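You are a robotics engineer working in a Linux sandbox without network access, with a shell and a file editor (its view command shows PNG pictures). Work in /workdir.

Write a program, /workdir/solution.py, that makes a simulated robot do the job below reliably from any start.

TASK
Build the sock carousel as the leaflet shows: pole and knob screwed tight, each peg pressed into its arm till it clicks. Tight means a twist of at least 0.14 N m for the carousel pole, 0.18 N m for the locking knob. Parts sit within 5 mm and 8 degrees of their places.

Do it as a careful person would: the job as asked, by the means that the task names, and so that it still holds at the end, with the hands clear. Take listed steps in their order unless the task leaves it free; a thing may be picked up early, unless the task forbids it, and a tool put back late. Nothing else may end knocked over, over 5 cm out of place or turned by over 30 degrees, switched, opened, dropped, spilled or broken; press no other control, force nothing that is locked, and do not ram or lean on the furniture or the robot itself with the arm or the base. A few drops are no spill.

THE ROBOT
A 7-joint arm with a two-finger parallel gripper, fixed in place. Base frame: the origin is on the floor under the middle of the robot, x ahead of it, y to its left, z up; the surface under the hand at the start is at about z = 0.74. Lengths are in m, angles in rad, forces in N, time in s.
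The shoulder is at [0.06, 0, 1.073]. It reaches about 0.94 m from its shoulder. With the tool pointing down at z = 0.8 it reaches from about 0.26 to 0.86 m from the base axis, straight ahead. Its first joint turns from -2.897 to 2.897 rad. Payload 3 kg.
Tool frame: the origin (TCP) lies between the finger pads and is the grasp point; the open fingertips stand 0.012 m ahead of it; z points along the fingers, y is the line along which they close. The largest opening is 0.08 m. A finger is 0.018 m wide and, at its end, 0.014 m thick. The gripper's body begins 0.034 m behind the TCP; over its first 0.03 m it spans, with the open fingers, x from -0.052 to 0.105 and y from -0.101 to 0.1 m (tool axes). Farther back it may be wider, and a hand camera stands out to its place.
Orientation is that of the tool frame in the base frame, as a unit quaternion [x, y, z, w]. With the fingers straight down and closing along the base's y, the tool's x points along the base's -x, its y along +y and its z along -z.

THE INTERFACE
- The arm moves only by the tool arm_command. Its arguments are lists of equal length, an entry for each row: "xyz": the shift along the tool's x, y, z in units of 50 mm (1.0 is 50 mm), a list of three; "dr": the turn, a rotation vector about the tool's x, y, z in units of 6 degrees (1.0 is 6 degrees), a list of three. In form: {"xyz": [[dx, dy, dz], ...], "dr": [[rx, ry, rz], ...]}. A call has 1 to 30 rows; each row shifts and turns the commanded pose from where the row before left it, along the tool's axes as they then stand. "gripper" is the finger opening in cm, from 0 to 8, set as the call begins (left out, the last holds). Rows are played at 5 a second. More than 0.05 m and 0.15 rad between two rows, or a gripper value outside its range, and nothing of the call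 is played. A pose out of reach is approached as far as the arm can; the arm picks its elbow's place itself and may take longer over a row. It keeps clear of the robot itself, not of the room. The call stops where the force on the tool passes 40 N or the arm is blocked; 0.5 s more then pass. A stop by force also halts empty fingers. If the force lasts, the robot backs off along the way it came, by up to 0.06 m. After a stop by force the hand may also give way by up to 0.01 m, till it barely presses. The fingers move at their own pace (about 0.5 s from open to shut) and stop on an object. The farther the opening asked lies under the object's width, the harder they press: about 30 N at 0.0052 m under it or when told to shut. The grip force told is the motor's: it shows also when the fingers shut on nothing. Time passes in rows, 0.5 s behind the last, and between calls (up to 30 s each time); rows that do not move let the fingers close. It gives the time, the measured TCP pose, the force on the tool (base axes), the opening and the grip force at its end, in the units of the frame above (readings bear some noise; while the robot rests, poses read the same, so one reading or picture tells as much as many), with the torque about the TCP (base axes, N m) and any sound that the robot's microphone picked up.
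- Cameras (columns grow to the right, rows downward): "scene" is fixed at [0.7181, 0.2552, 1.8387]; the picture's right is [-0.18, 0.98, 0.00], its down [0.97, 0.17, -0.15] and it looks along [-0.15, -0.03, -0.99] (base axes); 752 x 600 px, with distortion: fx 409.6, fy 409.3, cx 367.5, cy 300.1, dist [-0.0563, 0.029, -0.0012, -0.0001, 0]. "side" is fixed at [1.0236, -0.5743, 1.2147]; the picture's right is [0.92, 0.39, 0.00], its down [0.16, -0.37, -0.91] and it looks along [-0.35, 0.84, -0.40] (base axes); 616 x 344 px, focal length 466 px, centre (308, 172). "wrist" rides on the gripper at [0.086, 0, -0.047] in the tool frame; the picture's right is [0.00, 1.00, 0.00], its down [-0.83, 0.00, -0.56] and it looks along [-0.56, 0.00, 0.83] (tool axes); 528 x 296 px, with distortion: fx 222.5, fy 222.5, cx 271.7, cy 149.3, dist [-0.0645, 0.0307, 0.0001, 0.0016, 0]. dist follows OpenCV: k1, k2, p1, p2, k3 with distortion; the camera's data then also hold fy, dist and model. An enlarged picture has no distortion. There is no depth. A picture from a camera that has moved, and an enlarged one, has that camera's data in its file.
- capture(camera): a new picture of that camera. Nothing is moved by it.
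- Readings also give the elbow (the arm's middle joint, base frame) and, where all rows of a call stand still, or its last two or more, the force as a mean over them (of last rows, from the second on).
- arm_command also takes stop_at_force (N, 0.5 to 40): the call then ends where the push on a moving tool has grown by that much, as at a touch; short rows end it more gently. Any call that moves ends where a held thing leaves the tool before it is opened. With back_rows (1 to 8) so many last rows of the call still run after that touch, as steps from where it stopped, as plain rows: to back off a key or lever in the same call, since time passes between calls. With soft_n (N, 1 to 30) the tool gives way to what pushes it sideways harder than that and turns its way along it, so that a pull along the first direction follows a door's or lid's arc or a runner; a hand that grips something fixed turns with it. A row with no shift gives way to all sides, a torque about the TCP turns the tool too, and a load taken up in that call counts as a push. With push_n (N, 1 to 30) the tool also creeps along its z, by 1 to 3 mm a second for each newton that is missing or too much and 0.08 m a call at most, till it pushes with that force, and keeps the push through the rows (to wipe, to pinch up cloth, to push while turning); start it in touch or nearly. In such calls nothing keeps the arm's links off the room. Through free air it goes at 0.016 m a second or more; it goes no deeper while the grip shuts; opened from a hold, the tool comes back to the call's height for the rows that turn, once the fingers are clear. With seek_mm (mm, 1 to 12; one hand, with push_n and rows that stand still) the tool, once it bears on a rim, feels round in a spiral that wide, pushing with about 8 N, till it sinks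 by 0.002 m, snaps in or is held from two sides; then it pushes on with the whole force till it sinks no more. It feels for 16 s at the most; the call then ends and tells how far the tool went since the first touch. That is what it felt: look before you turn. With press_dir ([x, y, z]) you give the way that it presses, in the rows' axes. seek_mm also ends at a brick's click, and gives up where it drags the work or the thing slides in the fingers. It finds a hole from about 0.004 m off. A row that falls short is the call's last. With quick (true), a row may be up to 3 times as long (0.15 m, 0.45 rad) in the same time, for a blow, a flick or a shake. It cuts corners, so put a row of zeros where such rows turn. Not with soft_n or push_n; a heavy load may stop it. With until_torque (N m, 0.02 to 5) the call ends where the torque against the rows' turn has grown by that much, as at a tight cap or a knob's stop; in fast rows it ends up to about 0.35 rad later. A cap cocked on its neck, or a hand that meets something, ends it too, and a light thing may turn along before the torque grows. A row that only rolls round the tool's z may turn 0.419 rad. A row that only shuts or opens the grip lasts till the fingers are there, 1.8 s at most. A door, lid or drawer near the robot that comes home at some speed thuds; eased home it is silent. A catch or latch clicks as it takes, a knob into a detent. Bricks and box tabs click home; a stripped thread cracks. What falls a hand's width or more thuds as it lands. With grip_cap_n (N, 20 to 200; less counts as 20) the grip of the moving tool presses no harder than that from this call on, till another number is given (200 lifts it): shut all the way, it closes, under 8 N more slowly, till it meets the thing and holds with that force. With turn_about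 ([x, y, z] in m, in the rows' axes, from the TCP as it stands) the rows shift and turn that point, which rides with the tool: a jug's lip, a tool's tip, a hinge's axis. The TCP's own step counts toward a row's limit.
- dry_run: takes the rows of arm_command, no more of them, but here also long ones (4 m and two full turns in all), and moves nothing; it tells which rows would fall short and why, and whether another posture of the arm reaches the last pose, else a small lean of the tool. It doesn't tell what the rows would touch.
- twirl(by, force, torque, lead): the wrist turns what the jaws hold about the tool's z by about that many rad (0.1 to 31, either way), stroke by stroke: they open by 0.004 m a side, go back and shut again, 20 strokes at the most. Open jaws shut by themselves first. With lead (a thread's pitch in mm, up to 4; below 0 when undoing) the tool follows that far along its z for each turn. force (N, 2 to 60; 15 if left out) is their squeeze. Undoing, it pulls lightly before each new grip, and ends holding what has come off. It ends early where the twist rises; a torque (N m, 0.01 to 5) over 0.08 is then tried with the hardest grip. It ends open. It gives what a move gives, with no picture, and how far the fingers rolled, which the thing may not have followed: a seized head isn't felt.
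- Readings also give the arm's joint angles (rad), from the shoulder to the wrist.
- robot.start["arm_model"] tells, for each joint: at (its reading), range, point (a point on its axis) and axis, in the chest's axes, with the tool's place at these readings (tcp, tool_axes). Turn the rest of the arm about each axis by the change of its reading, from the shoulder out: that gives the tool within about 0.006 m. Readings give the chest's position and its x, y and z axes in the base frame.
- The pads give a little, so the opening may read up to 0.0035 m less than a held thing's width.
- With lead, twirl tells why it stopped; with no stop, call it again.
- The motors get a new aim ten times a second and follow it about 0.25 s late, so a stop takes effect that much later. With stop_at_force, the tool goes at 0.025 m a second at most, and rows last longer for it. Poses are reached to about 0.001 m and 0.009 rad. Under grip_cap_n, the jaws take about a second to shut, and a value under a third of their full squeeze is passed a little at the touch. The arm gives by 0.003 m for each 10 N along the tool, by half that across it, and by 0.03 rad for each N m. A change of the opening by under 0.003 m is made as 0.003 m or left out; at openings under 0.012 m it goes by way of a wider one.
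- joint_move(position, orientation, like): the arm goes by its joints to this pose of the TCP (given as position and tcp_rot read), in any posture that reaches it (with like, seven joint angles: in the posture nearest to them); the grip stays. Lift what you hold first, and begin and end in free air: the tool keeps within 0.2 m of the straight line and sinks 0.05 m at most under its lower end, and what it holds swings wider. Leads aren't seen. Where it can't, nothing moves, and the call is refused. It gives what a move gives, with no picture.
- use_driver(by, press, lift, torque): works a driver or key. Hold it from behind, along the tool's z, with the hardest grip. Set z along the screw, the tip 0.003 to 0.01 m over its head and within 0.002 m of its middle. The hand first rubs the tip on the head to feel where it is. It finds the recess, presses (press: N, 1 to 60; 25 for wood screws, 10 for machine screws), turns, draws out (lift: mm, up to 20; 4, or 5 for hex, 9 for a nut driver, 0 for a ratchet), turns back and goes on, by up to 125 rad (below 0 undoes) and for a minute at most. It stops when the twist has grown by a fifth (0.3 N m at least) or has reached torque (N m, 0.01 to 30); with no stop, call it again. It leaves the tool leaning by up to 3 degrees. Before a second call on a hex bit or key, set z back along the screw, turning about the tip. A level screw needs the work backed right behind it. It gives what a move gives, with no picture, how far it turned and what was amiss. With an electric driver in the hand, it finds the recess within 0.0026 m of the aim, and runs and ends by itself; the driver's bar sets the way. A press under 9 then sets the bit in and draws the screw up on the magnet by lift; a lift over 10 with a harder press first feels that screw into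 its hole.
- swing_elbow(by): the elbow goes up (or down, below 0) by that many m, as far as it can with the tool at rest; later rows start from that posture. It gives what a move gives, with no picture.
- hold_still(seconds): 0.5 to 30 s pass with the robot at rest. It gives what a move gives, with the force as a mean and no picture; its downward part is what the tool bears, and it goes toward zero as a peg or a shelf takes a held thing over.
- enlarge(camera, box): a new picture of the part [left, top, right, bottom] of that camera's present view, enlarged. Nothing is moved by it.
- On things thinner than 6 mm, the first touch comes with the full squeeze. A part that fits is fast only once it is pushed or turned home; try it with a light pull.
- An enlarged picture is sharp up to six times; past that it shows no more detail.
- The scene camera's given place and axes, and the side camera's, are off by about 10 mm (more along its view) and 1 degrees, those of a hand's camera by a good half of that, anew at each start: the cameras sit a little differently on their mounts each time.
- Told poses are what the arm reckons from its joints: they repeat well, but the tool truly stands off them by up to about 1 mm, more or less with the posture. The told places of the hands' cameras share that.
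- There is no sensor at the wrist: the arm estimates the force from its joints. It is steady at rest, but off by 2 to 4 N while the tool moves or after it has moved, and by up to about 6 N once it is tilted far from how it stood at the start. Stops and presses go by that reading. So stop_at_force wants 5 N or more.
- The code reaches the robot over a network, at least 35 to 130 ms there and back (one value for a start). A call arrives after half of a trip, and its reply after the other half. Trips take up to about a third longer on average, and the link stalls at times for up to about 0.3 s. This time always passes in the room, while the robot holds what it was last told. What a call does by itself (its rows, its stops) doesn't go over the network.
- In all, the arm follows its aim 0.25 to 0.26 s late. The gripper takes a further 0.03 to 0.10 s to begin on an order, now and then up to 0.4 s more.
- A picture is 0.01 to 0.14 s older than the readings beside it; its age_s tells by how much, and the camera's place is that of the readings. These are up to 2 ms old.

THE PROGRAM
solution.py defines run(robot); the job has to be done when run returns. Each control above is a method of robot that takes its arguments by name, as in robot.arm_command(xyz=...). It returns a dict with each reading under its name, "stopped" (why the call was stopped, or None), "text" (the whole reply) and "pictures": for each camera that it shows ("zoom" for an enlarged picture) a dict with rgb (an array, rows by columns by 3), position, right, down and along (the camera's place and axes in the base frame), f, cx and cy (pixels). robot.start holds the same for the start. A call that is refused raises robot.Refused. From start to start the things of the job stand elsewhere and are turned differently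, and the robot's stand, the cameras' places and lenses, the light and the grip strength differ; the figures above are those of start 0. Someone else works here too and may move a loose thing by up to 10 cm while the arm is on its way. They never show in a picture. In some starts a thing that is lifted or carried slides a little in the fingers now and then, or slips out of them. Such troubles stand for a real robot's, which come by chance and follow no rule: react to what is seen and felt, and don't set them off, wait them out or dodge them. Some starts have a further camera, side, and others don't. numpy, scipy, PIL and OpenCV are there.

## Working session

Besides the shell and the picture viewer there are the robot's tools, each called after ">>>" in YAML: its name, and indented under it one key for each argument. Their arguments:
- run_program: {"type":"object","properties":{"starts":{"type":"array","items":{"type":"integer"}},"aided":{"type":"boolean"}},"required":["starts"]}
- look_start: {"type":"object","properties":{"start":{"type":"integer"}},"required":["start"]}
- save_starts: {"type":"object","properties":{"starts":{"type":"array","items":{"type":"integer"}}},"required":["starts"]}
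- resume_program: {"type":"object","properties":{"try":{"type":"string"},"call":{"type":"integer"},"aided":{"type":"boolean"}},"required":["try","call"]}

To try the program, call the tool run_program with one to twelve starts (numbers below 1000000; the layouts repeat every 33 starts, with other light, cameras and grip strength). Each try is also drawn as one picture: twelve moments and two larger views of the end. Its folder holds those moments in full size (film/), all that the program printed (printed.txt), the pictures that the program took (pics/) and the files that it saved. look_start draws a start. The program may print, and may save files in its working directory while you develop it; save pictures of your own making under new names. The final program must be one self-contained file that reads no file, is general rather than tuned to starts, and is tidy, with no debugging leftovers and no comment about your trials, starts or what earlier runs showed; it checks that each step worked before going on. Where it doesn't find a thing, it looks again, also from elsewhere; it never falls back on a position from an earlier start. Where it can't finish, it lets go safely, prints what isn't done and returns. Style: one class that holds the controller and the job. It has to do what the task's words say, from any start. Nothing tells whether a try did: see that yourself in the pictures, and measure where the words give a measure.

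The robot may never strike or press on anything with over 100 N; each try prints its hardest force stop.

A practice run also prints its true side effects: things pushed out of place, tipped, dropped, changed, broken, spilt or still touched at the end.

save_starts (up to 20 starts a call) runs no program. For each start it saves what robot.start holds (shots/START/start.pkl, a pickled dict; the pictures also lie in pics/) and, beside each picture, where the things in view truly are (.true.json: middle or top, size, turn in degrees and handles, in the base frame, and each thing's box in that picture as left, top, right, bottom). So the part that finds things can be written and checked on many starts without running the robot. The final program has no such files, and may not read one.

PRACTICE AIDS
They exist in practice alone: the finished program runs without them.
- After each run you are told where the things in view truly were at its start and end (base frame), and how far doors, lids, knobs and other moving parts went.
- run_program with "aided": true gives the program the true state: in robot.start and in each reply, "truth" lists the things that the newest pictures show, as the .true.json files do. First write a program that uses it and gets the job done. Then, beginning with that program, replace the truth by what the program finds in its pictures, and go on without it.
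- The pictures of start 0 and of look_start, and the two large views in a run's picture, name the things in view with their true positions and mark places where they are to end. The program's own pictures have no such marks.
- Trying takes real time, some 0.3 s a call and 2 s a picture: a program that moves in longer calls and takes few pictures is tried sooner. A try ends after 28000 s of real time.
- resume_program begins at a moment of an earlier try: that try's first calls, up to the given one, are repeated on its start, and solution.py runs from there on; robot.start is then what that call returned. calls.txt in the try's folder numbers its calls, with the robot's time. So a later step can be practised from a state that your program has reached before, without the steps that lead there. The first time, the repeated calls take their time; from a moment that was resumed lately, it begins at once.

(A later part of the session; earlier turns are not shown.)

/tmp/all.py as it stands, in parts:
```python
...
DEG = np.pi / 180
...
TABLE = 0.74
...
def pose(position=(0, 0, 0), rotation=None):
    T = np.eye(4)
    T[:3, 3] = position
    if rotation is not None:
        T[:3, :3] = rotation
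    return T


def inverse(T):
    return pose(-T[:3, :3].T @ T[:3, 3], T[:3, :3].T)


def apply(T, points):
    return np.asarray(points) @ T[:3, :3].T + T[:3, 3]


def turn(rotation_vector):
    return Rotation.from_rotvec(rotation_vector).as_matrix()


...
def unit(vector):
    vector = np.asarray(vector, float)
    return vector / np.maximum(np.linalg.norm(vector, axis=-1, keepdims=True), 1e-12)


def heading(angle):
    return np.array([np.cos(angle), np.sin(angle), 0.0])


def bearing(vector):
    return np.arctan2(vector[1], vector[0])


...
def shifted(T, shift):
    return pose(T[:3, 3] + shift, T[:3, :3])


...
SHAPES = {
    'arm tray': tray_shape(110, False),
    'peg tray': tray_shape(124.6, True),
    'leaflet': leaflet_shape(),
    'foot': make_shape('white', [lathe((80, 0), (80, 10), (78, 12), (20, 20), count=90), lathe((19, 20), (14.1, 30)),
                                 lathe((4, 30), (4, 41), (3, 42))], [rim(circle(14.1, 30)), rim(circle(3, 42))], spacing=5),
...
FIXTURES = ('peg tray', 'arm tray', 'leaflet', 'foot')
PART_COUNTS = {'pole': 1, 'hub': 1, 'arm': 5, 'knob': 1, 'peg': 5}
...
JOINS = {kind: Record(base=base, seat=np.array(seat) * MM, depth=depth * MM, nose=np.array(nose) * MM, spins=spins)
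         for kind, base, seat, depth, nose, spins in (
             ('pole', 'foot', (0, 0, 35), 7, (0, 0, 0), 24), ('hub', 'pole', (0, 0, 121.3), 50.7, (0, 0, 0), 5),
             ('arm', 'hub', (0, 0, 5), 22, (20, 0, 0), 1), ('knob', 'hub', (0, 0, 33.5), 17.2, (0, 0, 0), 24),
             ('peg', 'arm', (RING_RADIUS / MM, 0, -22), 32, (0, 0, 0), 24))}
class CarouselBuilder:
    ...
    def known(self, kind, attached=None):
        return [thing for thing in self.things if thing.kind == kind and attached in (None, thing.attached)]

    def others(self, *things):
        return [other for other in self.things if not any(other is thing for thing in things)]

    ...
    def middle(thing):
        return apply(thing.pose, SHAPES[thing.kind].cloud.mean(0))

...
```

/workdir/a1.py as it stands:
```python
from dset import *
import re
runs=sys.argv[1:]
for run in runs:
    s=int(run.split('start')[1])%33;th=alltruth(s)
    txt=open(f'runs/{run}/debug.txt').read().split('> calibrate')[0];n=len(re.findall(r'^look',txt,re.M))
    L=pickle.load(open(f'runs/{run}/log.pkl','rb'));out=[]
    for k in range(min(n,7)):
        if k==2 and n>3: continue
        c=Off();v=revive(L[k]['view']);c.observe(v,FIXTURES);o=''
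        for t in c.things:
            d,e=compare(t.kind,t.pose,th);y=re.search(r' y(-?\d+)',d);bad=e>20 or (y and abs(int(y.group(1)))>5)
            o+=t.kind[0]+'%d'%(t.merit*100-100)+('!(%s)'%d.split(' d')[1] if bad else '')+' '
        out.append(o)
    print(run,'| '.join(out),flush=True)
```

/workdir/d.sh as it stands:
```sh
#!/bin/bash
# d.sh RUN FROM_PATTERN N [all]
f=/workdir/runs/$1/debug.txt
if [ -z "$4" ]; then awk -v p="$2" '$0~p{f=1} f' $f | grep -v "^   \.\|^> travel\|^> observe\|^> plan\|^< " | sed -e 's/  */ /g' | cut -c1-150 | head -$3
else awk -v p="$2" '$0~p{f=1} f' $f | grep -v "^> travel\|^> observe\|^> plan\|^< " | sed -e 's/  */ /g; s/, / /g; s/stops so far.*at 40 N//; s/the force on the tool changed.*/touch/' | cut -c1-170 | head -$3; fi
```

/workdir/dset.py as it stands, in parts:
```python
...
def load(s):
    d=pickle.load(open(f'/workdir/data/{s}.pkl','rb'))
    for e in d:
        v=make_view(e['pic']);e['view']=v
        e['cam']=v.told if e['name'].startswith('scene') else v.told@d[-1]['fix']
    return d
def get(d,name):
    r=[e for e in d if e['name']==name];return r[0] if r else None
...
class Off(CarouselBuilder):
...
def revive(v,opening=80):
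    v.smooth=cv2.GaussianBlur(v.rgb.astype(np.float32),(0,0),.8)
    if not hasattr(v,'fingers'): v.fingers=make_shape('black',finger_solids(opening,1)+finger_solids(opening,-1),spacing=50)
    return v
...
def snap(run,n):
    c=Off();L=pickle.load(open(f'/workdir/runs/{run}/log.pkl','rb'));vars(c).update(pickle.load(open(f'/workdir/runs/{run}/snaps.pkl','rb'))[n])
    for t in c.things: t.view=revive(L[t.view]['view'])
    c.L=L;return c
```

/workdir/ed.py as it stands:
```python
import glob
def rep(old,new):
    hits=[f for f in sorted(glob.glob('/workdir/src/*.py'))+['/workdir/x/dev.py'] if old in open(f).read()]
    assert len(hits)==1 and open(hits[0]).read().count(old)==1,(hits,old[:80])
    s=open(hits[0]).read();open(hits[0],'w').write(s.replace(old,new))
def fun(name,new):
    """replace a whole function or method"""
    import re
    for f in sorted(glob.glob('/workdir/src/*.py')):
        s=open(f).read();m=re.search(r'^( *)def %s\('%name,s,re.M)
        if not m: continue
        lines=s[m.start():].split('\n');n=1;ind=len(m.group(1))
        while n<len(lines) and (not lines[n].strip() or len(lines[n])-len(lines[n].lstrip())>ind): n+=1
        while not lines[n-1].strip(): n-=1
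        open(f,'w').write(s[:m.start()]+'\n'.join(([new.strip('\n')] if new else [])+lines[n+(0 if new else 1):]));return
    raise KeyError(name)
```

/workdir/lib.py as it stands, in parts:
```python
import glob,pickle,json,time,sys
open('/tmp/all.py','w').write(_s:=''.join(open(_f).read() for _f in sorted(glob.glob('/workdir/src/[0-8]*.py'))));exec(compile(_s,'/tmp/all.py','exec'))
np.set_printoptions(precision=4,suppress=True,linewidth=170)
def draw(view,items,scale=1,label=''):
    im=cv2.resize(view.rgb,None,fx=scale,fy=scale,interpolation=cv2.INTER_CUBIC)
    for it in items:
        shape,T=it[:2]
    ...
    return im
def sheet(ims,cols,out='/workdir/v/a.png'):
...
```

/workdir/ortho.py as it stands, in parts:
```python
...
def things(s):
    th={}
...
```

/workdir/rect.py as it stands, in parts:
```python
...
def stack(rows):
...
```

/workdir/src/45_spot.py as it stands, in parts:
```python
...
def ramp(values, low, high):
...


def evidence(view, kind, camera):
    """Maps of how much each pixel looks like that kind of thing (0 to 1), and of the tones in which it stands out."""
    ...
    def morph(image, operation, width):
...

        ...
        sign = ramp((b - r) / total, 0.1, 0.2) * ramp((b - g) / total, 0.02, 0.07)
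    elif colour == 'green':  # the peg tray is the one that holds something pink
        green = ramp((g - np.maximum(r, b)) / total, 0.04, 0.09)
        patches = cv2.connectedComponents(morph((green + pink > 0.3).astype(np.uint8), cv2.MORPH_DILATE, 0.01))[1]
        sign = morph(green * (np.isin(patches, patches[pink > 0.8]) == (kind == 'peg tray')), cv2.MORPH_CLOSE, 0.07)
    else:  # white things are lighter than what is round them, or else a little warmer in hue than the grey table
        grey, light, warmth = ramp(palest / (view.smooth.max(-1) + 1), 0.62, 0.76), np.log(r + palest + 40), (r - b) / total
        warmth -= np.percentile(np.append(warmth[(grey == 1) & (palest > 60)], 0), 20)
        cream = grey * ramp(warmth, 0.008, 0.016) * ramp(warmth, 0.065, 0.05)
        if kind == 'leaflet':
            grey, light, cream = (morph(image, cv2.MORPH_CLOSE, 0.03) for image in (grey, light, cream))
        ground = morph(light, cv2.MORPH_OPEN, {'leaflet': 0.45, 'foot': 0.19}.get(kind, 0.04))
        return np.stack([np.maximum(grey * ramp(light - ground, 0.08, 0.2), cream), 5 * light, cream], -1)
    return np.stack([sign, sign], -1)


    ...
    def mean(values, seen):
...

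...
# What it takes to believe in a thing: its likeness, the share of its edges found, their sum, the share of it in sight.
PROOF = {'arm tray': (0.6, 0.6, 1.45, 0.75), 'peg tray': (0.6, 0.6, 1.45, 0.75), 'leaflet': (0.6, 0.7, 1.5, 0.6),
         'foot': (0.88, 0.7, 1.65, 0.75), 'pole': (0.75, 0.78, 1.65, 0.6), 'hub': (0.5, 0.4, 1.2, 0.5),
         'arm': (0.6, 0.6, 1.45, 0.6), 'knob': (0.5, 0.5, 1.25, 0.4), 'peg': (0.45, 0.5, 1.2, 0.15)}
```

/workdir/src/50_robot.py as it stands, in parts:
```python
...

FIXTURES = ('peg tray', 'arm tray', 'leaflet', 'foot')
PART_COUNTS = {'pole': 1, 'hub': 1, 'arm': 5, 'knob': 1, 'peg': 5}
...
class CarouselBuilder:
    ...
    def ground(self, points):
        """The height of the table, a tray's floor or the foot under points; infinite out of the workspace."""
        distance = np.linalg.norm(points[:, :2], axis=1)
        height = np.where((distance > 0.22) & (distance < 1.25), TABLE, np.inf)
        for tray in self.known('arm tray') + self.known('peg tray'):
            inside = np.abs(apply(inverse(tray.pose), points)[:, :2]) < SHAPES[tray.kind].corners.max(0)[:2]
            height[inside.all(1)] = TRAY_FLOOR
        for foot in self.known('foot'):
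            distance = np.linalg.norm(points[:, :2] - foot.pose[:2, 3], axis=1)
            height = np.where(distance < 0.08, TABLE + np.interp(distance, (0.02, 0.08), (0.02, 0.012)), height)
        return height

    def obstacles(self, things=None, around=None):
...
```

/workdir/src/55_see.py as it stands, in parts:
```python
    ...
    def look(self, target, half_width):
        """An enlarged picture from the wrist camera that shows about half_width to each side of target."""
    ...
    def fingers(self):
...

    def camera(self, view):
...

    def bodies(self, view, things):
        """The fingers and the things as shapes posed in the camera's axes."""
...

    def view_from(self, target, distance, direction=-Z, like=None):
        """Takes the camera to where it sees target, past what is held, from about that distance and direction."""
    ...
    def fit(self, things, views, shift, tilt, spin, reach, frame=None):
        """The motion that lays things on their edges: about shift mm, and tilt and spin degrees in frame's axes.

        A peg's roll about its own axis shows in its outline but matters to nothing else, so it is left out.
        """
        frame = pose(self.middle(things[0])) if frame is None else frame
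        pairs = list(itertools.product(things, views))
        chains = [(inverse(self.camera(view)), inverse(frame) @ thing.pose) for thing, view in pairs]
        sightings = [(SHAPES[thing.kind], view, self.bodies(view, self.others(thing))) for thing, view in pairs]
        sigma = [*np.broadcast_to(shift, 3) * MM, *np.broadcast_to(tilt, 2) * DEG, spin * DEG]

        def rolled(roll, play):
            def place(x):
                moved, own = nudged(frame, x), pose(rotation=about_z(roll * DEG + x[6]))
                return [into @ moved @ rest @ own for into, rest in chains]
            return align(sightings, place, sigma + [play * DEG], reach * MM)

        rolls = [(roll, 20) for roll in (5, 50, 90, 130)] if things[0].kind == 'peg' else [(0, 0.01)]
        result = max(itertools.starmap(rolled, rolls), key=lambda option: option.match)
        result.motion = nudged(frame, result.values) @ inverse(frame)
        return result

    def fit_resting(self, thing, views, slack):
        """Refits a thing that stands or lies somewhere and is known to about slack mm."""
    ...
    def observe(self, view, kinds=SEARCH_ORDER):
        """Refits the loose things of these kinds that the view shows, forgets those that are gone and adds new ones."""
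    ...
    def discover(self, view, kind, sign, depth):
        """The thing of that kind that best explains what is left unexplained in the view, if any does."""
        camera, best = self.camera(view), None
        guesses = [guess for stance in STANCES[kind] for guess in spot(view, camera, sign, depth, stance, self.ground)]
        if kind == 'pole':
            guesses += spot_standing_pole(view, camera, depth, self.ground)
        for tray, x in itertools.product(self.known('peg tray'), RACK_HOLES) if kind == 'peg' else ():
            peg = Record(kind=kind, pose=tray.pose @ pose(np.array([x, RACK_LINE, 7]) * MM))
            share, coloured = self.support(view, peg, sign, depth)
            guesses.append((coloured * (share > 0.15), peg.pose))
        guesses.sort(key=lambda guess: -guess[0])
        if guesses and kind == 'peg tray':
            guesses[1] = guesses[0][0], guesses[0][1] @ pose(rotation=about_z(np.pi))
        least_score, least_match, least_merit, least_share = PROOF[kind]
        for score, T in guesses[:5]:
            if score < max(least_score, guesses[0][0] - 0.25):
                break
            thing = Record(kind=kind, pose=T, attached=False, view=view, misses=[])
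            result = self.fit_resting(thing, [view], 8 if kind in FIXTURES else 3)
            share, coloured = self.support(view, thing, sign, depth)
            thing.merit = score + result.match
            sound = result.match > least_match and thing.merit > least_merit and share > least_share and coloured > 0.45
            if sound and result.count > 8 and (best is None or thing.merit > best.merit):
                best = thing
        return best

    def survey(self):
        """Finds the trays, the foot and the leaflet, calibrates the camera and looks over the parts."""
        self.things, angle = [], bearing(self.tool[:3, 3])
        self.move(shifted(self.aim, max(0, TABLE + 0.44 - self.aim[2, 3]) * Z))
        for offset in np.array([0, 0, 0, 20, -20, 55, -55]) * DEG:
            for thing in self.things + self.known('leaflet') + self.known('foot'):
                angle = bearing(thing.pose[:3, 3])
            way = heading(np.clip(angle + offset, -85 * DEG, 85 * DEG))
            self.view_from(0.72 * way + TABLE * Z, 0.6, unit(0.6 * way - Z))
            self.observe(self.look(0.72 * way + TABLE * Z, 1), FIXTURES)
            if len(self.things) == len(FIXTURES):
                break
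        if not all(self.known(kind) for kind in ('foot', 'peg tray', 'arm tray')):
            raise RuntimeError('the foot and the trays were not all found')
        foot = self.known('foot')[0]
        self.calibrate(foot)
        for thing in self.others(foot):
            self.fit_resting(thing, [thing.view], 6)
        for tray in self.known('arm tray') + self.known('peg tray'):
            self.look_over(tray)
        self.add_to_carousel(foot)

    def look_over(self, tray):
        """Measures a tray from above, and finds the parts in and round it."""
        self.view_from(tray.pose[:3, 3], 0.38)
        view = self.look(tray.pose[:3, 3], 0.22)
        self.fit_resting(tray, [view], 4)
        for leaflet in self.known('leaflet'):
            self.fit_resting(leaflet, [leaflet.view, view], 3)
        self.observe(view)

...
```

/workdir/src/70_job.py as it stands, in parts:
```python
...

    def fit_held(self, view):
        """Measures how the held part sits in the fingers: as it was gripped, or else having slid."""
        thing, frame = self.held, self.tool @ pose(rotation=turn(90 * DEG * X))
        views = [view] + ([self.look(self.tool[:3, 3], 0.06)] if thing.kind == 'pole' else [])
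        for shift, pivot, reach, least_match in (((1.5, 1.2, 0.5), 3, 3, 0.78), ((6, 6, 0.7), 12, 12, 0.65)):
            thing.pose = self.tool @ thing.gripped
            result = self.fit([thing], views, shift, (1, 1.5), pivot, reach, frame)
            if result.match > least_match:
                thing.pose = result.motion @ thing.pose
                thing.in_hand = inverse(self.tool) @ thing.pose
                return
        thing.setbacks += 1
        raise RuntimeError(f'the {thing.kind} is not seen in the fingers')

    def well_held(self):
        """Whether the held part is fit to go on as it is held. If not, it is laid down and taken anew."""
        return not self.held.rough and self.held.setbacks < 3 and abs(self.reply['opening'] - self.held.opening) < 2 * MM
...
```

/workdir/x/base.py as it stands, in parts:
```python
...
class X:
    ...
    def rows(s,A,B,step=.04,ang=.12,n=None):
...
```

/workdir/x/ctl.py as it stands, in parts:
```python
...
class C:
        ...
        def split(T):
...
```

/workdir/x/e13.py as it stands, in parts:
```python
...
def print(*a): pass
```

```bash
cd /workdir && cat > /tmp/e.py <<'E'
from ed import *
rep('''        cream = grey * ramp(warmth, 0.008, 0.016) * ramp(warmth, 0.065, 0.05)
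        if kind == 'leaflet':
            grey, light, cream = (morph(image, cv2.MORPH_CLOSE, 0.03) for image in (grey, light, cream))
''','''        cream = grey * ramp(warmth, 0.008, 0.016) * ramp(warmth, 0.065, 0.05)
        if kind == 'leaflet':
            printed = morph(grey * ramp(morph(light, cv2.MORPH_BLACKHAT, 0.015), 0.08, 0.16), cv2.MORPH_DILATE, 0.14)
            grey, light, cream = (morph(image, cv2.MORPH_CLOSE, 0.03) for image in (grey * printed, light, cream * printed))
''')
rep('''        guesses.sort(key=lambda guess: -guess[0])
        if guesses and kind''','''        guesses = [(score, T) for score, T in guesses if kind in FIXTURES or np.linalg.norm(T[:2, 3]) < 1.05]
        guesses.sort(key=lambda guess: -guess[0])
        if guesses and kind''')
rep('''        for offset in np.array([0, 0, 0, 20, -20, 55, -55]) * DEG:
            for thing in self.things + self.known('leaflet') + self.known('foot'):
                angle = bearing(thing.pose[:3, 3])
            way = heading(np.clip(angle + offset, -85 * DEG, 85 * DEG))
            self.view_from(0.72 * way + TABLE * Z, 0.6, unit(0.6 * way - Z))
            self.observe(self.look(0.72 * way + TABLE * Z, 1), FIXTURES)
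''','''        for offset, distance in ((0, 0.72), (0, 0.75), (25, 0.56), (-15, 0.85), (-25, 0.56), (15, 0.85), (55, 0.68), (-55, 0.68)):
            for thing in self.things + self.known('leaflet') + self.known('foot'):
                angle = bearing(thing.pose[:3, 3])
            way = heading(np.clip(angle + offset * DEG, -85 * DEG, 85 * DEG))
            self.view_from(distance * way + TABLE * Z, 0.6, unit((distance - 0.4) * way - 0.53 * Z))
            self.observe(self.look(distance * way + TABLE * Z, 1), [kind for kind in FIXTURES if not self.known(kind)])
''')
rep('''        self.fit_resting(tray, [view], 4)
        for leaflet''','''        if not self.track(tray, view, 4):
            raise RuntimeError(f'the {tray.kind} is not seen in its place')
        for leaflet''')
fun('track','''
    def track(self, tray, view, slack=1.5):
        """Keeps up with a tray that may have been shifted. Returns whether the view shows enough of it."""
        before = tray.pose
        for slack, least_count in ((slack, 50), (8, 150)):
            result = self.fit_resting(tray, [view], slack)
            if result.match > 0.55 and result.count > least_count:
                return True
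            tray.pose = before
        return False
''')
E
PYTHONPATH=$PYTHONPATH:. python3 /tmp/e.py
R=$(ls runs | grep "^02[568]"); echo $R | xargs -n 11 -P2 env OMP_NUM_THREADS=1 python3 a1.py | sed -E 's/[paf][0-9]+(!\([^)]*\))? //g' | tr '\n' ';'; grep -h "fit peg tray" runs/02[78]*/debug.txt | sed -E 's/.*match \[([0-9.]+) *\] n ([0-9]+).*/\1 \2/' | awk '$2>50{h[int($1*20)]++} END{for(k=0;k<=20;k++) printf "%.2f:%d ",k/20,h[k]}'
```

```text
025_start1 l51!([-109, 15, 0] y-0) ;026_start5 l68 | l69!([-20, 6, 0] y4) ;025_start11 l76 ;026_start7 l58 ;026_start9 l71 ;025_start2 l83 | l84 | l76 ;028_start12 l76 | l68 ;028_start13 l64 ;025_start3 l81 | l84 | l83 ;028_start14 l81 ;025_start4 | l59 ;025_start6 l54 | l72 ;026_start0 l70 ;026_start10 l75!([25, -9, 0] y-0) ;028_start15 l53 | l64 | | | | ;028_start16 | l71 ;028_start19 l59 | l82 ;026_start17 l54 | l61 | l59 | l54 | l60!([-1142, 389, 0] y91) | l58!([-4, 20, 0] y0) ;026_start18 l70 ;028_start5 l72 | l71!([-21, 5, 0] y4) | l74!([-22, 5, 0] y4) ;026_start34 l75 | l80 ;028_start8 l80 | l80 | l77 | l74 | | ;0.00:0 0.05:0 0.10:0 0.15:0 0.20:0 0.25:0 0.30:0 0.35:0 0.40:2 0.45:14 0.50:6 0.55:13 0.60:17 0.65:26 0.70:33 0.75:69 0.80:58 0.85:25 0.90:11 0.95:22 1.00:5 
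```

```bash
cd /workdir && cat > a2.py <<'E'
from dset import *
ims=[]
for run,n in (('025_start1',0),('026_start17',5),('028_start15',3)):
    L=pickle.load(open(f'runs/{run}/log.pkl','rb'));v=revive(L[n]['view'])
    c=Off();c.observe(v,FIXTURES);e=evidence(v,'leaflet',c.camera(v))
    f=lambda a:np.dstack([np.clip(a,0,255).astype(np.uint8)]*3)
    ims+= [draw(v,c.bodies(v,c.things)[1:]),f(e[...,0]*255),f(e[...,2]*255)]
sheet(ims,3)
E
OMP_NUM_THREADS=1 python3 a2.py
```

```text
(no output)
```

View /workdir/v/a.png

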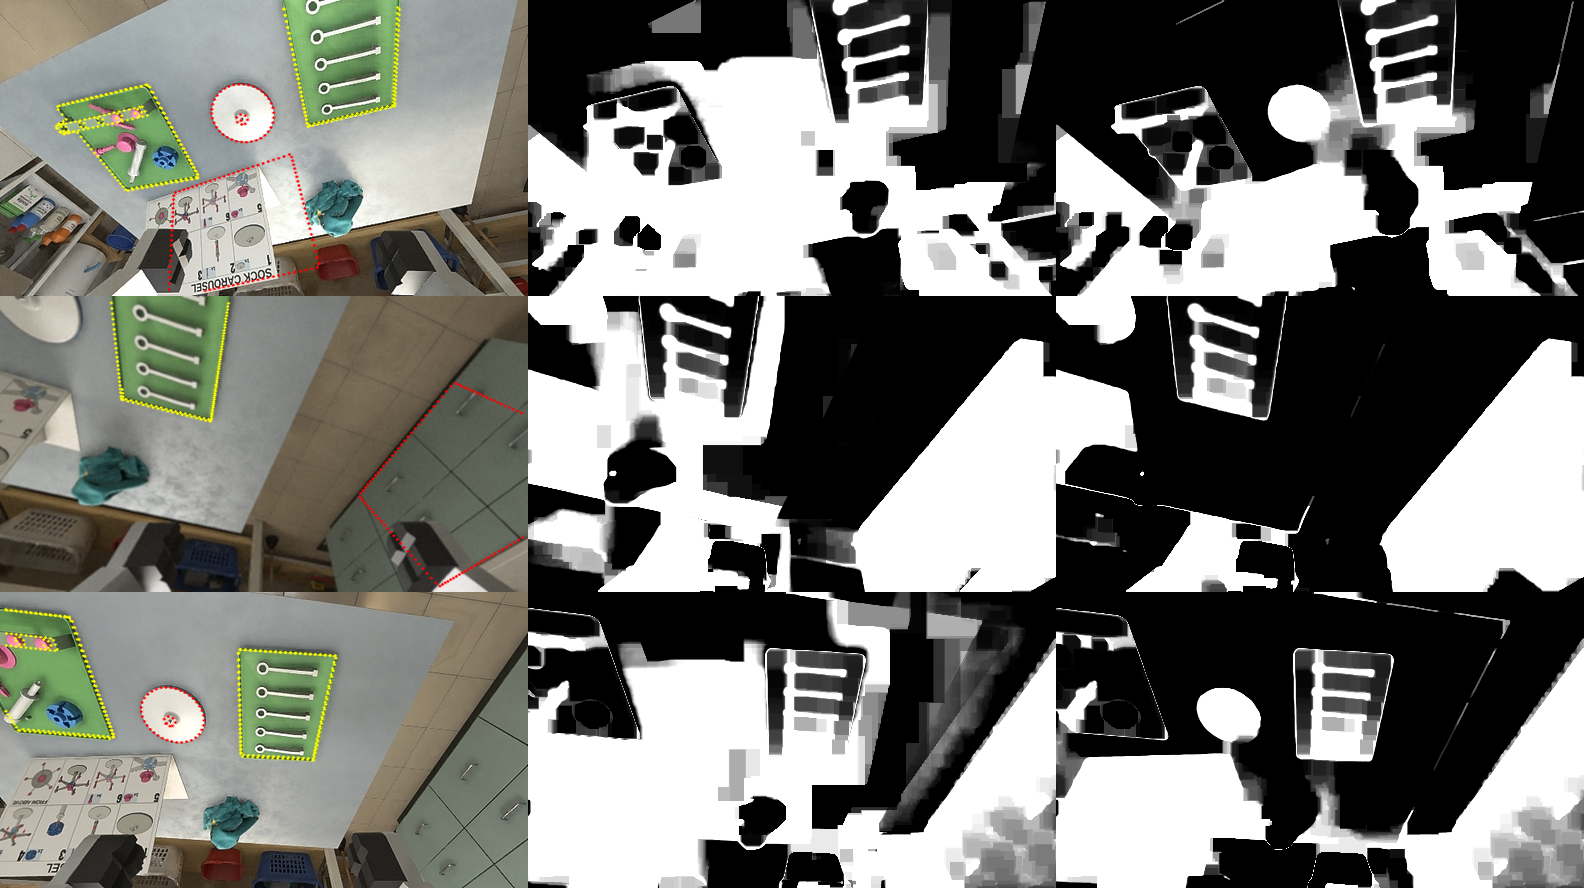

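```bash
cd /workdir && cat > /tmp/e.py <<'E'
from ed import *
rep('''            printed = morph(grey * ramp(morph(light, cv2.MORPH_BLACKHAT, 0.015), 0.08, 0.16), cv2.MORPH_DILATE, 0.14)
            grey, light, cream = (morph(image, cv2.MORPH_CLOSE, 0.03) for image in (grey * printed, light, cream * printed))
        ground = morph(light, cv2.MORPH_OPEN, {'leaflet': 0.45, 'foot': 0.19}.get(kind, 0.04))
''','''            marks = grey * ramp(morph(light, cv2.MORPH_BLACKHAT, 0.015), 0.06, 0.12)
            printed = morph(morph(marks, cv2.MORPH_DILATE, 0.09), cv2.MORPH_ERODE, 0.07)
            grey, light, cream = (morph(image, cv2.MORPH_CLOSE, 0.03) for image in (grey, light, cream))
            return np.stack([grey * printed, 5 * light, cream], -1)
        ground = morph(light, cv2.MORPH_OPEN, 0.19 if kind == 'foot' else 0.04)
''')
rep("FIXTURES = ('peg tray', 'arm tray', 'leaflet', 'foot')","FIXTURES = ('peg tray', 'arm tray', 'foot', 'leaflet')")
rep('''np.interp(distance, (0.02, 0.08), (0.02, 0.012)), height)
''','''np.interp(distance, (0.02, 0.08), (0.02, 0.012)), height)
            height[distance > 0.6] = np.inf
''')
rep("if not self.track(tray, view, 4):","if not self.track(tray, view, 4) and self.failures < 3:")
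E
PYTHONPATH=$PYTHONPATH:. python3 /tmp/e.py
R=$(ls runs | grep "^02[568]"); echo $R | xargs -n 11 -P2 env OMP_NUM_THREADS=1 python3 a1.py | sed -E 's/[paf][0-9]+(!\([^)]*\))? //g' | tr '\n' ';'; sed -i "s/('028_start15',3)/('028_start15',0),('026_start17',0)/; s/('026_start17',5),//" a2.py;  OMP_NUM_THREADS=1 python3 a2.py
```

```text
025_start1 l71 ;026_start5 l67 | l69!([-20, 6, 0] y4) ;025_start11 l80 ;026_start7 l58 ;026_start9 l70 ;025_start2 l83 | l82 | l75 ;028_start12 l76 | l67 ;028_start13 l64 ;025_start3 l79 | l84 | l82 ;028_start14 l79 ;025_start4 | l59 ;025_start6 l51 | l72 ;026_start0 l65 ;026_start10 l70 ;028_start15 l52 | l64 | l51!([43, -7, 0] y0) | | l63!([-1259, 391, 0] y82) | ;028_start16 l51 | l69 ;028_start19 l59 | l82 ;026_start17 | l61 | l58 | l53 | | l56!([-4, 20, 0] y0) ;026_start18 l70 ;028_start5 l71 | l71!([-21, 5, 0] y4) | l74!([-22, 5, 0] y4) ;026_start34 l76 | l80 ;028_start8 l79 | l78 | l73 | l72 | | ;
```

View /workdir/v/a.png

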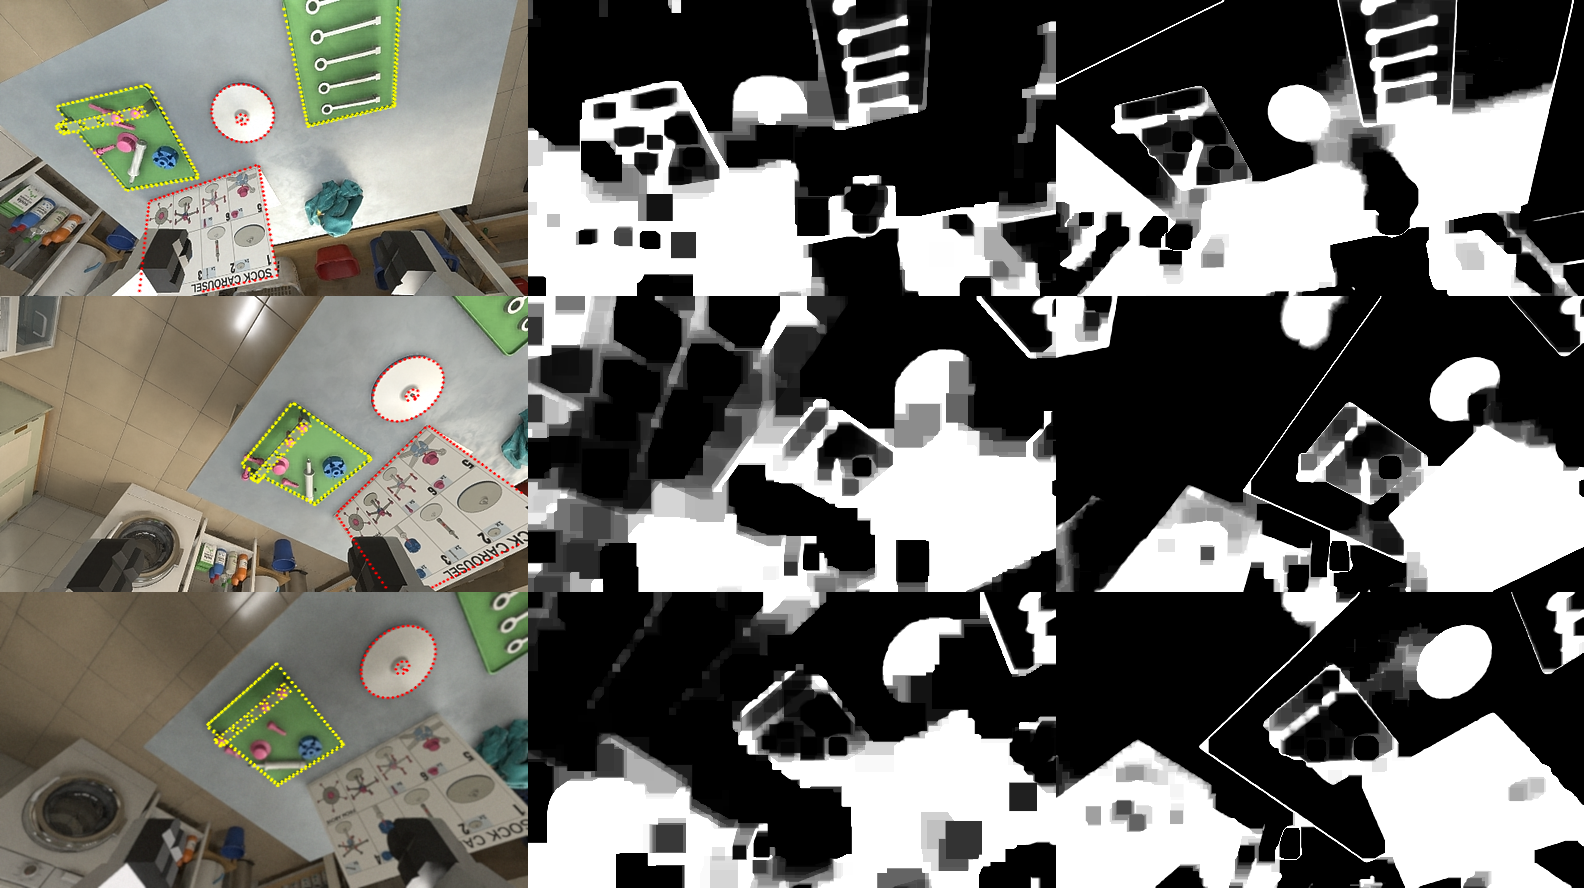

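```bash
cd /workdir && sed -i "s/'leaflet': (0.6, 0.7, 1.5, 0.6)/'leaflet': (0.6, 0.7, 1.52, 0.65)/" src/45_spot.py && cat > a1.py <<'E'
from dset import *
import re
for run in sys.argv[1:]:
    try: S=pickle.load(open(f'runs/{run}/snaps.pkl','rb'))
    except Exception: continue
    if not S: continue
    c=snap(run,min(S));old=[t for t in c.things if t.kind not in FIXTURES];c.things=c.others(*old)
    txt=open(f'runs/{run}/debug.txt').read().split('\n@ ')[0];n=len(re.findall(r'^look',txt,re.M))
    for k in (n-2,n-1): c.observe(revive(c.L[k]['view']))
    o=[]
    for t in c.things:
        if t.kind in FIXTURES: continue
        d=min([np.linalg.norm(c.middle(t)-c.middle(u)) for u in old if u.kind==t.kind],default=1)
        if d>.003: o.append('%s %s m%.2f d%d'%(t.kind,np.round(c.middle(t)*1e3),t.merit,d*1e3))
    print(run,[len(c.known(k)) for k in PART_COUNTS],len(old),'arm %.2f'%min([t.merit for t in c.known('arm')],default=0),'pole %.2f'%min([t.merit for t in c.known('pole')],default=0),o,flush=True)
E
R=$(ls runs | grep "^02[568]"); echo $R | xargs -n 11 -P2 env OMP_NUM_THREADS=1 python3 a1.py; grep -n "^@" runs/028_start8/debug.txt | tr '\n' ' '
```

```text
026_start0 [1, 1, 5, 1, 5] 13 arm 1.99 pole 1.95 []
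026_start5 [1, 1, 5, 1, 5] 13 arm 1.98 pole 1.79 []
026_start7 [1, 1, 5, 1, 4] 12 arm 1.97 pole 1.86 []
026_start10 [1, 1, 5, 1, 5] 13 arm 1.81 pole 1.93 []
026_start9 [1, 1, 5, 1, 5] 13 arm 1.99 pole 1.95 []
026_start18 [1, 1, 5, 1, 5] 13 arm 1.92 pole 1.96 ['pole [ 840. -108.  758.] m1.96 d5']
028_start12 [1, 1, 5, 1, 5] 13 arm 1.86 pole 1.91 []
026_start34 [1, 1, 5, 1, 4] 12 arm 1.97 pole 1.96 []
028_start13 [1, 1, 5, 1, 5] 13 arm 1.91 pole 1.94 []
028_start14 [1, 1, 5, 1, 5] 13 arm 1.99 pole 1.81 []
028_start15 [1, 1, 5, 1, 5] 13 arm 1.97 pole 1.96 []
028_start16 [1, 1, 5, 1, 5] 13 arm 1.99 pole 1.87 []
028_start19 [1, 1, 5, 1, 5] 13 arm 1.97 pole 1.97 []
028_start5 [1, 1, 1, 1, 4] 7 arm 1.51 pole 1.82 ['arm [896. 288. 748.] m1.51 d1000']
028_start8 [1, 1, 0, 1, 5] 8 arm 0.00 pole 1.71 []
129:@ 35 advance pole 0 169:@ 55 advance pole 0 212:@ 87 advance hub 0 254:@ 106 advance arm 0 358:@ 139 advance arm 0 405:@ 160 advance arm 1 462:@ 181 advance arm 0 509:@ 203 advance arm 0 529:@ 210 advance arm 1 575:@ 232 advance arm 0 752:@ 282 advance arm 1 758:@ 283 advance arm 2 934:@ 322 advance arm 3 1098:@ 352 advance arm 4 1192:@ 364 advance arm 5 1361:@ 390 advance arm 6 1523:@ 418 advance arm 7 1588:@ 428 advance arm 8 1756:@ 457 advance arm 9 1919:@ 486 advance arm 10 2086:@ 512 advance arm 11 
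```

```bash
cd /workdir && sed -i "s/'arm': (0.6, 0.6, 1.45, 0.6)/'arm': (0.6, 0.6, 1.57, 0.6)/" src/45_spot.py && cat > a2.py <<'E'
from dset import *
ims=[]
for k in (52,55,56,58,62,79,50,53,54,57,60,61):
    c=snap('028_start8',283);c.things=c.others(*c.known('arm',False));v=revive(c.L[k]['view']);c.observe(v,['arm'])
    print(k,len(c.known('arm',True)),[(np.round(c.middle(t)*1e3),round(t.merit,2)) for t in c.known('arm',False)])
    if len(ims)<6: ims.append(draw(v,c.bodies(v,c.known('arm',False))[1:],1,str(k)))
sheet(ims,3)
E
OMP_NUM_THREADS=1 python3 a2.py
```

```text
52 4 []
55 4 []
56 4 []
58 4 []
62 4 []
79 4 []
50 4 [(array([208., 401., 749.]), np.float64(1.87))]
53 4 []
54 4 []
57 4 []
60 4 []
61 4 []
```

View /workdir/v/a.png

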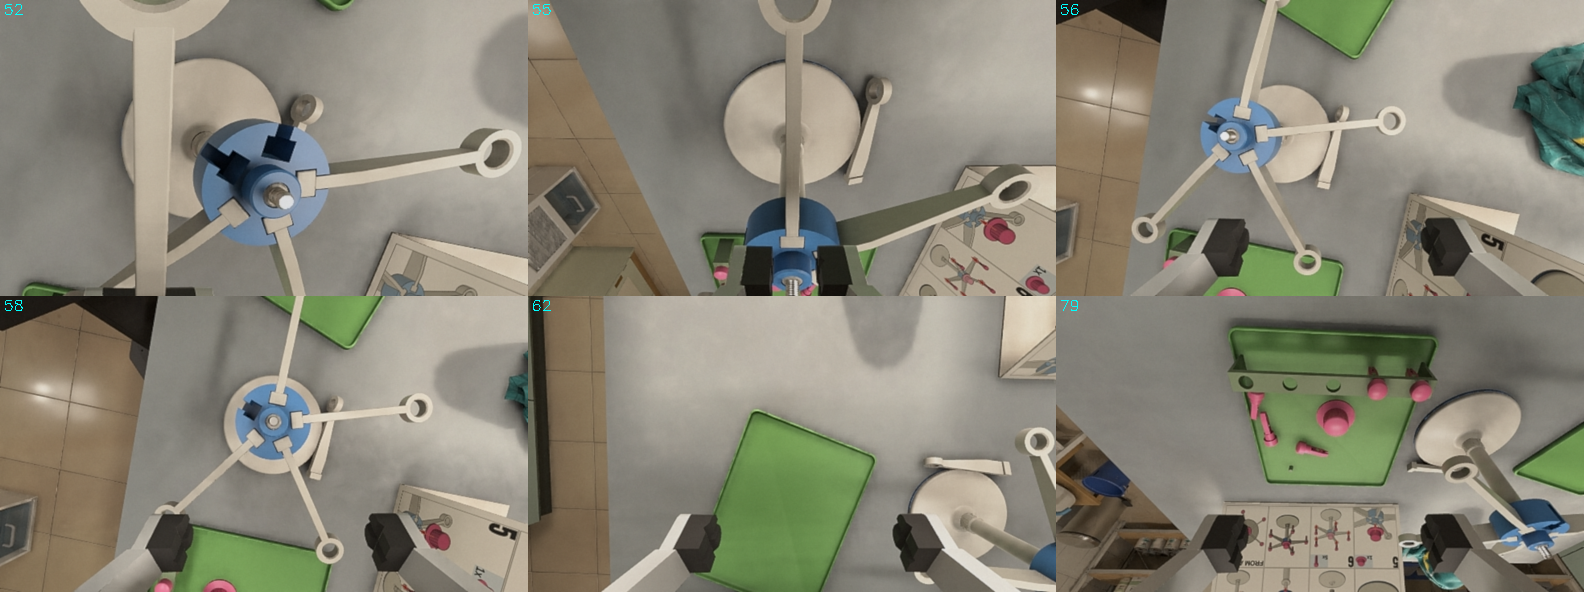

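```bash
cd /workdir && for f in runs/02[2-8]_*/debug.txt; do grep -n "is not in the fingers" $f | cut -d: -f1 | while read n; do echo "== $(echo $f | cut -d/ -f2) $(sed -n ${n}p $f | grep -o 'the [a-z]* is') $(head -$n $f | grep '  plan' | tail -1 | grep -o 'w[0-9]* o[0-9]* [a-z]*')"; head -$n $f | grep "^   \." | tail -2 | sed -e 's/  */ /g; s/ q \[[^]]*\]//; s/F \[[^]]*\] Mz [-0-9.]*//' | cut -c1-150; done; done
```

```text
== 026_start5 the peg is w60 o74 rough
 .403 1232.4 [821.6 -11.3 823.1]  o 0.0592
 .404 1236.7 [536.5 460.6 985.8]  o 0.0 heard: thud stopped in row 18: the held thing left the tool; the commanded pose is now the measured one
== 026_start7 the peg is w59 o73 rough
 .460 1406.3 [777.1 18.3 766. ]  o 0.0574
 .461 1410.4 [767.8 -5.5 828. ]  o 0.0
== 027_start17 the arm is w7 o21 
 .174 358.9 [251.4 552.9 817.9]  o 0.0071
 .175 359.9 [251.7 552.4 827.7]  o 0.0 stopped in row 1: the held thing left the tool; the commanded pose is now the measured one
== 027_start17 the peg is w24 o38 rough
 .396 929.1 [835.4 46.5 770.7]  o 0.0115
 .397 930.4 [835.5 46.8 790.6]  o 0.0 stopped in row 3: the held thing left the tool; the commanded pose is now the measured one
== 027_start18 the hub is w24 o38 
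 .140 343.5 [751.7 22.9 788. ]  o 0.0223
 .141 345.3 [751.8 22.5 821.2]  o 0.0 stopped in row 4: the held thing left the tool; the commanded pose is now the measured one
== 027_start4 the peg is w28 o42 rough
 .411 1077.6 [688. 53. 836.6]  o 0.0194
 .412 1082.8 [662.1 145.1 895.3]  o 0.0 heard: thud stopped in row 23: the held thing left the tool; the commanded pose is now the measured one
== 028_start19 the peg is w22 o36 
 .304 695.0 [754.1 -68. 839.3]  o 0.0209
 .305 697.2 [743.5 -14.4 886.2]  o 0.0 heard: thud stopped in row 8: the held thing left the tool; the commanded pose is now the measured one
== 028_start5 the peg is w24 o38 rough
 .374 934.4 [785.9 21.1 774.2]  o 0.0116
 .375 935.6 [784.7 20.8 791. ]  o 0.0 stopped in row 2: the held thing left the tool; the commanded pose is now the measured one
== 028_start5 the peg is w24 o38 rough
 .393 1046.4 [780. 25.3 774.4]  o 0.0116
 .394 1047.7 [779.1 25.7 791.4]  o 0.0 stopped in row 3: the held thing left the tool; the commanded pose is now the measured one
== 028_start5 the peg is w24 o38 rough
 .420 1202.0 [772. 31.2 774.5]  o 0.0116
 .421 1203.3 [770.8 31.5 791.2]  o 0.0 stopped in row 3: the held thing left the tool; the commanded pose is now the measured one
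```

```bash
cd /workdir && cat > a1.py <<'E'
from dset import *
import re,copy
KIND=sys.argv[1];plain=SHAPES[KIND];SHAPES['held']=Record(**{**vars(plain),'outlined':True})
for run in sys.argv[2:]:
    L=pickle.load(open(f'runs/{run}/log.pkl','rb'));rows=[]
    for n,e in enumerate(L):
        c=Off(e['error']);c.tool=e['tool'];c.things=[Record(kind=k,pose=T,attached=False) for k,T in e['things']]
        op=e['view'].fingers.pieces[0].corners[:,1].min()*2
        h=[t for t in c.known(KIND) if cKDTree(apply(t.pose,plain.cloud)).query(c.tool[:3,3])[0]<.014]
        if not h or op>(.009 if KIND=='arm' else .026) or op<.003: continue
        t=h[0];v=revive(e['view']);frame=c.tool@pose(rotation=turn(90*DEG*X));row=[n]
        for k in (KIND,'held'):
            t.kind=k;r=c.fit([t],[v],(1.5,1.2,.5),(1,1.5),3,3,frame);T=r.motion@t.pose
            row+=[r.match,r.count,*(apply(inverse(t.pose)@T,JOINS[KIND].nose)-JOINS[KIND].nose)*1e3,r.values[5]/DEG]
        rows.append(row)
    R=np.array(rows)
    if not len(R): continue
    print(run,len(R),'min match %.2f %.2f'%(R[:,1].min(),R[:,7].min()),'med %.2f %.2f'%(np.median(R[:,1]),np.median(R[:,7])),'diff',np.round((R[:,9:13]-R[:,3:7]).mean(0),1),np.round((R[:,9:13]-R[:,3:7]).std(0),1))
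    for r in R:
        if min(r[1],r[7])<.7 and KIND=='arm': print('   %d: %.2f n%d %s | %.2f n%d %s'%(r[0],r[1],r[2],np.round(r[3:7],1),r[7],r[8],np.round(r[9:],1)))
E
R=$(ls runs | grep "^02[78]"); echo $R | xargs -n 7 -P2 env OMP_NUM_THREADS=1 python3 a1.py arm | sed 's/  */ /g'
```

```text
027_start0 13 min match 0.76 0.87 med 0.95 0.96 diff [-0. 0. 0.2 0.1] [0.1 0. 0.2 0.3]
027_start17 13 min match 0.80 0.87 med 1.00 1.00 diff [ 0. -0.2 0.1 0.3] [0.3 0.3 0.4 0.5]
027_start18 13 min match 0.92 0.95 med 0.98 0.98 diff [-0.1 0. 0.4 0.4] [0.3 0.1 0.2 0.4]
027_start4 13 min match 0.88 0.91 med 0.95 0.95 diff [-0.1 0. 0.2 -0. ] [0.5 0.1 0.5 0.8]
027_start7 13 min match 0.88 0.88 med 0.98 0.99 diff [ 0. -0. -0. 0.1] [0.3 0. 0.3 0.4]
028_start12 13 min match 0.82 0.88 med 0.95 0.98 diff [-0.3 0.1 0.2 0.1] [0.3 0.1 0.3 0.4]
028_start13 21 min match 0.58 0.79 med 0.79 0.90 diff [ 0.1 0. -0.1 0.3] [1.1 0.1 0.8 1.3]
 27: 0.62 n34 [ 0.3 0.1 1.8 -1.9] | 0.80 n80 [-0.7 0.1 2.3 -3. ]
 28: 0.58 n33 [ 0.2 -0. 1.7 -1.9] | 0.98 n82 [ 0.5 0. -0.1 0.3]
 30: 0.69 n35 [ 0. -0.4 0.2 -0.5] | 0.96 n79 [ 1.6 -0.3 -1.4 2.4]
 31: 0.69 n32 [ 0.4 0.2 0.9 -0.8] | 0.79 n81 [-0.9 0.2 1.7 -2.7]
028_start14 13 min match 0.79 0.87 med 0.91 0.92 diff [-0.1 -0.1 0.2 0.3] [0.4 0.1 0.3 0.4]
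028_start15 13 min match 0.79 0.86 med 0.97 0.96 diff [-0. 0.1 -0.3 -0.7] [0.5 0.2 0.4 0.7]
028_start16 12 min match 0.81 0.85 med 0.94 0.97 diff [0. 0. 0. 0.] [0.1 0.1 0.2 0.3]
028_start19 13 min match 0.78 0.81 med 0.87 0.90 diff [-0.1 -0. 0.2 -0.3] [0.2 0.1 0.4 0.6]
028_start5 13 min match 0.64 0.67 med 0.93 0.94 diff [-0.4 0. 1. -0. ] [0.8 0.1 1.1 1.4]
 31: 0.64 n136 [ 0.2 -0.2 -0.5 -2.7] | 0.67 n254 [ 0.1 -0.2 0.1 -2.4]
 36: 0.66 n35 [ 0.2 -0.2 2.1 -2.2] | 0.94 n88 [-1.6 0.1 4.4 -4.3]
028_start8 13 min match 0.46 0.49 med 0.89 0.92 diff [-0.3 -0. 0.8 0.4] [0.9 0.1 1.1 1.3]
 37: 0.46 n46 [-1.7 0. -1.5 2.5] | 0.84 n104 [-4.6 0.4 1.9 -1.2]
 38: 0.74 n38 [-0.1 0.1 -0. -0.2] | 0.67 n87 [ 1. 0. -0.7 1.5]
 42: 0.59 n32 [ 0. 0.2 1.7 -1.6] | 0.49 n81 [-1. -0.1 0.9 -0.8]
```

```bash
cd /workdir && R=$(ls runs | grep "^02[78]"); echo $R | xargs -n 7 -P2 env OMP_NUM_THREADS=1 python3 a1.py hub | sed 's/  */ /g' | cut -c1-80; cat > /tmp/e.py <<'E'
from ed import *
fun('fit_held','''
    def fit_held(self, view):
        """Measures how the held part sits in the fingers: as it was gripped, or else having slid."""
        thing, frame = self.held, self.tool @ pose(rotation=turn(90 * DEG * X))
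        views = [view] + ([self.look(self.tool[:3, 3], 0.06)] if thing.kind == 'pole' else [])
        thing.pose = self.tool @ thing.gripped
        result = self.fit([thing], views, (1.5, 1.2, 0.5), (1, 1.5), 3, 3, frame)
        if result.match < 0.8:
            slid = self.fit([thing], views, (6, 6, 0.7), (1, 1.5), 12, 12, frame)
            result = slid if slid.match > result.match + 0.08 else result
        if result.match < 0.62:
            thing.setbacks += 1
            raise RuntimeError(f'the {thing.kind} is not seen in the fingers')
        thing.pose = result.motion @ thing.pose
        thing.in_hand = inverse(self.tool) @ thing.pose
''')
rep('''        sightings = [(SHAPES[thing.kind], view, self.bodies(view, self.others(thing))) for thing, view in pairs]
''','''        sightings = [(SHAPES[thing.kind], view, self.bodies(view, self.others(thing))) for thing, view in pairs]
        if things[0] is self.held and self.held.kind == 'arm':  # in the air, no shadow blurs its outline
            sightings = [(Record(**{**vars(shape), 'outlined': True}), *rest) for shape, *rest in sightings]
''')
E
PYTHONPATH=$PYTHONPATH:. python3 /tmp/e.py; ./d.sh 028_start5 "w24 o38 rough" 26 a | sed 's/ q \[[^]]*\]//'
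```

```text
027_start0 2 min match 0.79 0.86 med 0.80 0.86 diff [ 0.2 -1.1 -0.2 0.6] [0. 0.1
027_start17 2 min match 0.78 0.84 med 0.78 0.84 diff [ 0.5 0.2 -0.1 0.6] [0. 0. 
027_start18 2 min match 0.82 0.87 med 0.83 0.87 diff [ 0.4 -0.2 -0.1 0.4] [0.1 0
027_start4 2 min match 0.94 0.93 med 0.94 0.93 diff [ 0.1 0.6 -0.1 0.5] [0. 0. 0
027_start7 2 min match 0.82 0.87 med 0.83 0.88 diff [ 0.7 0.5 -0.2 0.7] [0. 0. 0
028_start12 2 min match 0.89 0.89 med 0.90 0.90 diff [-0.3 0.9 -0.2 0.9] [0. 0. 
028_start13 3 min match 0.72 0.78 med 0.75 0.80 diff [-0.1 0.2 0. 0.4] [0.1 0.1 
028_start14 2 min match 0.86 0.87 med 0.87 0.89 diff [ 0.2 -0.8 -0.2 0.6] [0. 0.
028_start15 3 min match 0.91 0.91 med 0.93 0.93 diff [-0.3 0. -0. 0.4] [0.1 0. 0
028_start16 2 min match 0.87 0.88 med 0.88 0.89 diff [ 0.6 -0.5 -0.2 0.7] [0. 0.
028_start19 2 min match 0.85 0.88 med 0.85 0.89 diff [ 0.6 0.5 -0.2 0.7] [0.1 0.
028_start5 2 min match 0.92 0.92 med 0.93 0.93 diff [ 0.6 -0.4 -0.2 0.6] [0. 0. 
028_start8 2 min match 0.85 0.89 med 0.86 0.89 diff [ 0.8 -0.2 -0.2 0.8] [0. 0. 
 plan peg [776. 27. 755.] c5.1 slant 0 lean 0 w24 o38 rough stage 2 in_hand [ 0. 47.4 24.6]
 .368 905.6 [ 480.3 268.7 1101.6] F [-0.9 -0.9 2.0] Mz -0.03 o 0.038
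 .369 912.2 [782.9 35. 847. ] F [0.5 -0.9 0.8] Mz -0.1 o 0.038
 .370 913.2 [784.8 22.7 832.2] F [0.3 -1.5 0.9] Mz -0.08 o 0.038
look 76
 fit peg tray [76] match [0.61] n 314 [-1.7 -0.8 0. ] [-0. 0. 0.1 0. ] at [762.5 121.7 740. ] tilt 0.0
 fit peg [76] match [1.] n 36 [ 0.1 -1.6 -0.8] [0.4 0.6 0.1 0.5] at [745. 46.1 749.3] tilt 82.5
 fit peg [70 76] match [0.97 1. ] n 113 [ 0.3 0.2 -0.5] [-0.8 -0.5 -0.2 -4. ] at [745.4 46.3 748.1] tilt 81.7
 plan peg [777. 26. 754.] c4.5 slant 0 lean 0 w24 o38 rough stage 2 in_hand [ 0. 47.4 24.6]
 .372 930.4 [785.3 21.5 832.9] F [-0.4 -0.5 0.1] Mz -0.08 o 0.038
 .373 933.4 [785.2 21.3 772.5] F [1.0 -0.7 0.7] Mz 0.19 o 0.038
 .374 934.4 [785.9 21.1 774.2] F [1.7 -1.4 3.7] Mz 0.08 o 0.0116
 .375 935.6 [784.7 20.8 791. ] F [0.8 -1.6 1.8] Mz -0.07 o 0.0 stopped in row 2: the held thing left the tool; the commanded pose is now
! pick RuntimeError('the peg is not in the fingers')
@ 375 advance peg 1
> attach peg
> pick peg
 plan none [array([768. -14. 754.])]
 plan shove [759. -28. 770.] [ 5. 18. 0.] slant 52 c-0.4
 .376 945.0 [742.4 -76.9 852.4] F [1.2 1.2 0.9] Mz -0.23 o 0.0
 .377 946.8 [742.9 -91.6 807.9] F [0.5 -1.2 2.6] Mz -0.18 o 0.0
look 77
 fit peg tray [77] match [0.83] n 297 [0.2 0.8 0. ] [-0. -0. -0. -0.] at [762.7 122.5 740. ] tilt 0.0
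 fit peg [77] match [0.92] n 50 [-0.2 -0.9 0.9] [ 0.6 -0.7 0.6 -5.2] at [771.1 -51.8 749.5] tilt 81.8
 fit peg [70 77] match [0.98 0.9 ] n 94 [ 0.3 0.3 -1.3] [-1.3 5.2 0.4 43.8] at [771.2 -51.6 748.9] tilt 82.7
 found peg [770.5 31.5 753. ] tilt 81 merit 1.48
```

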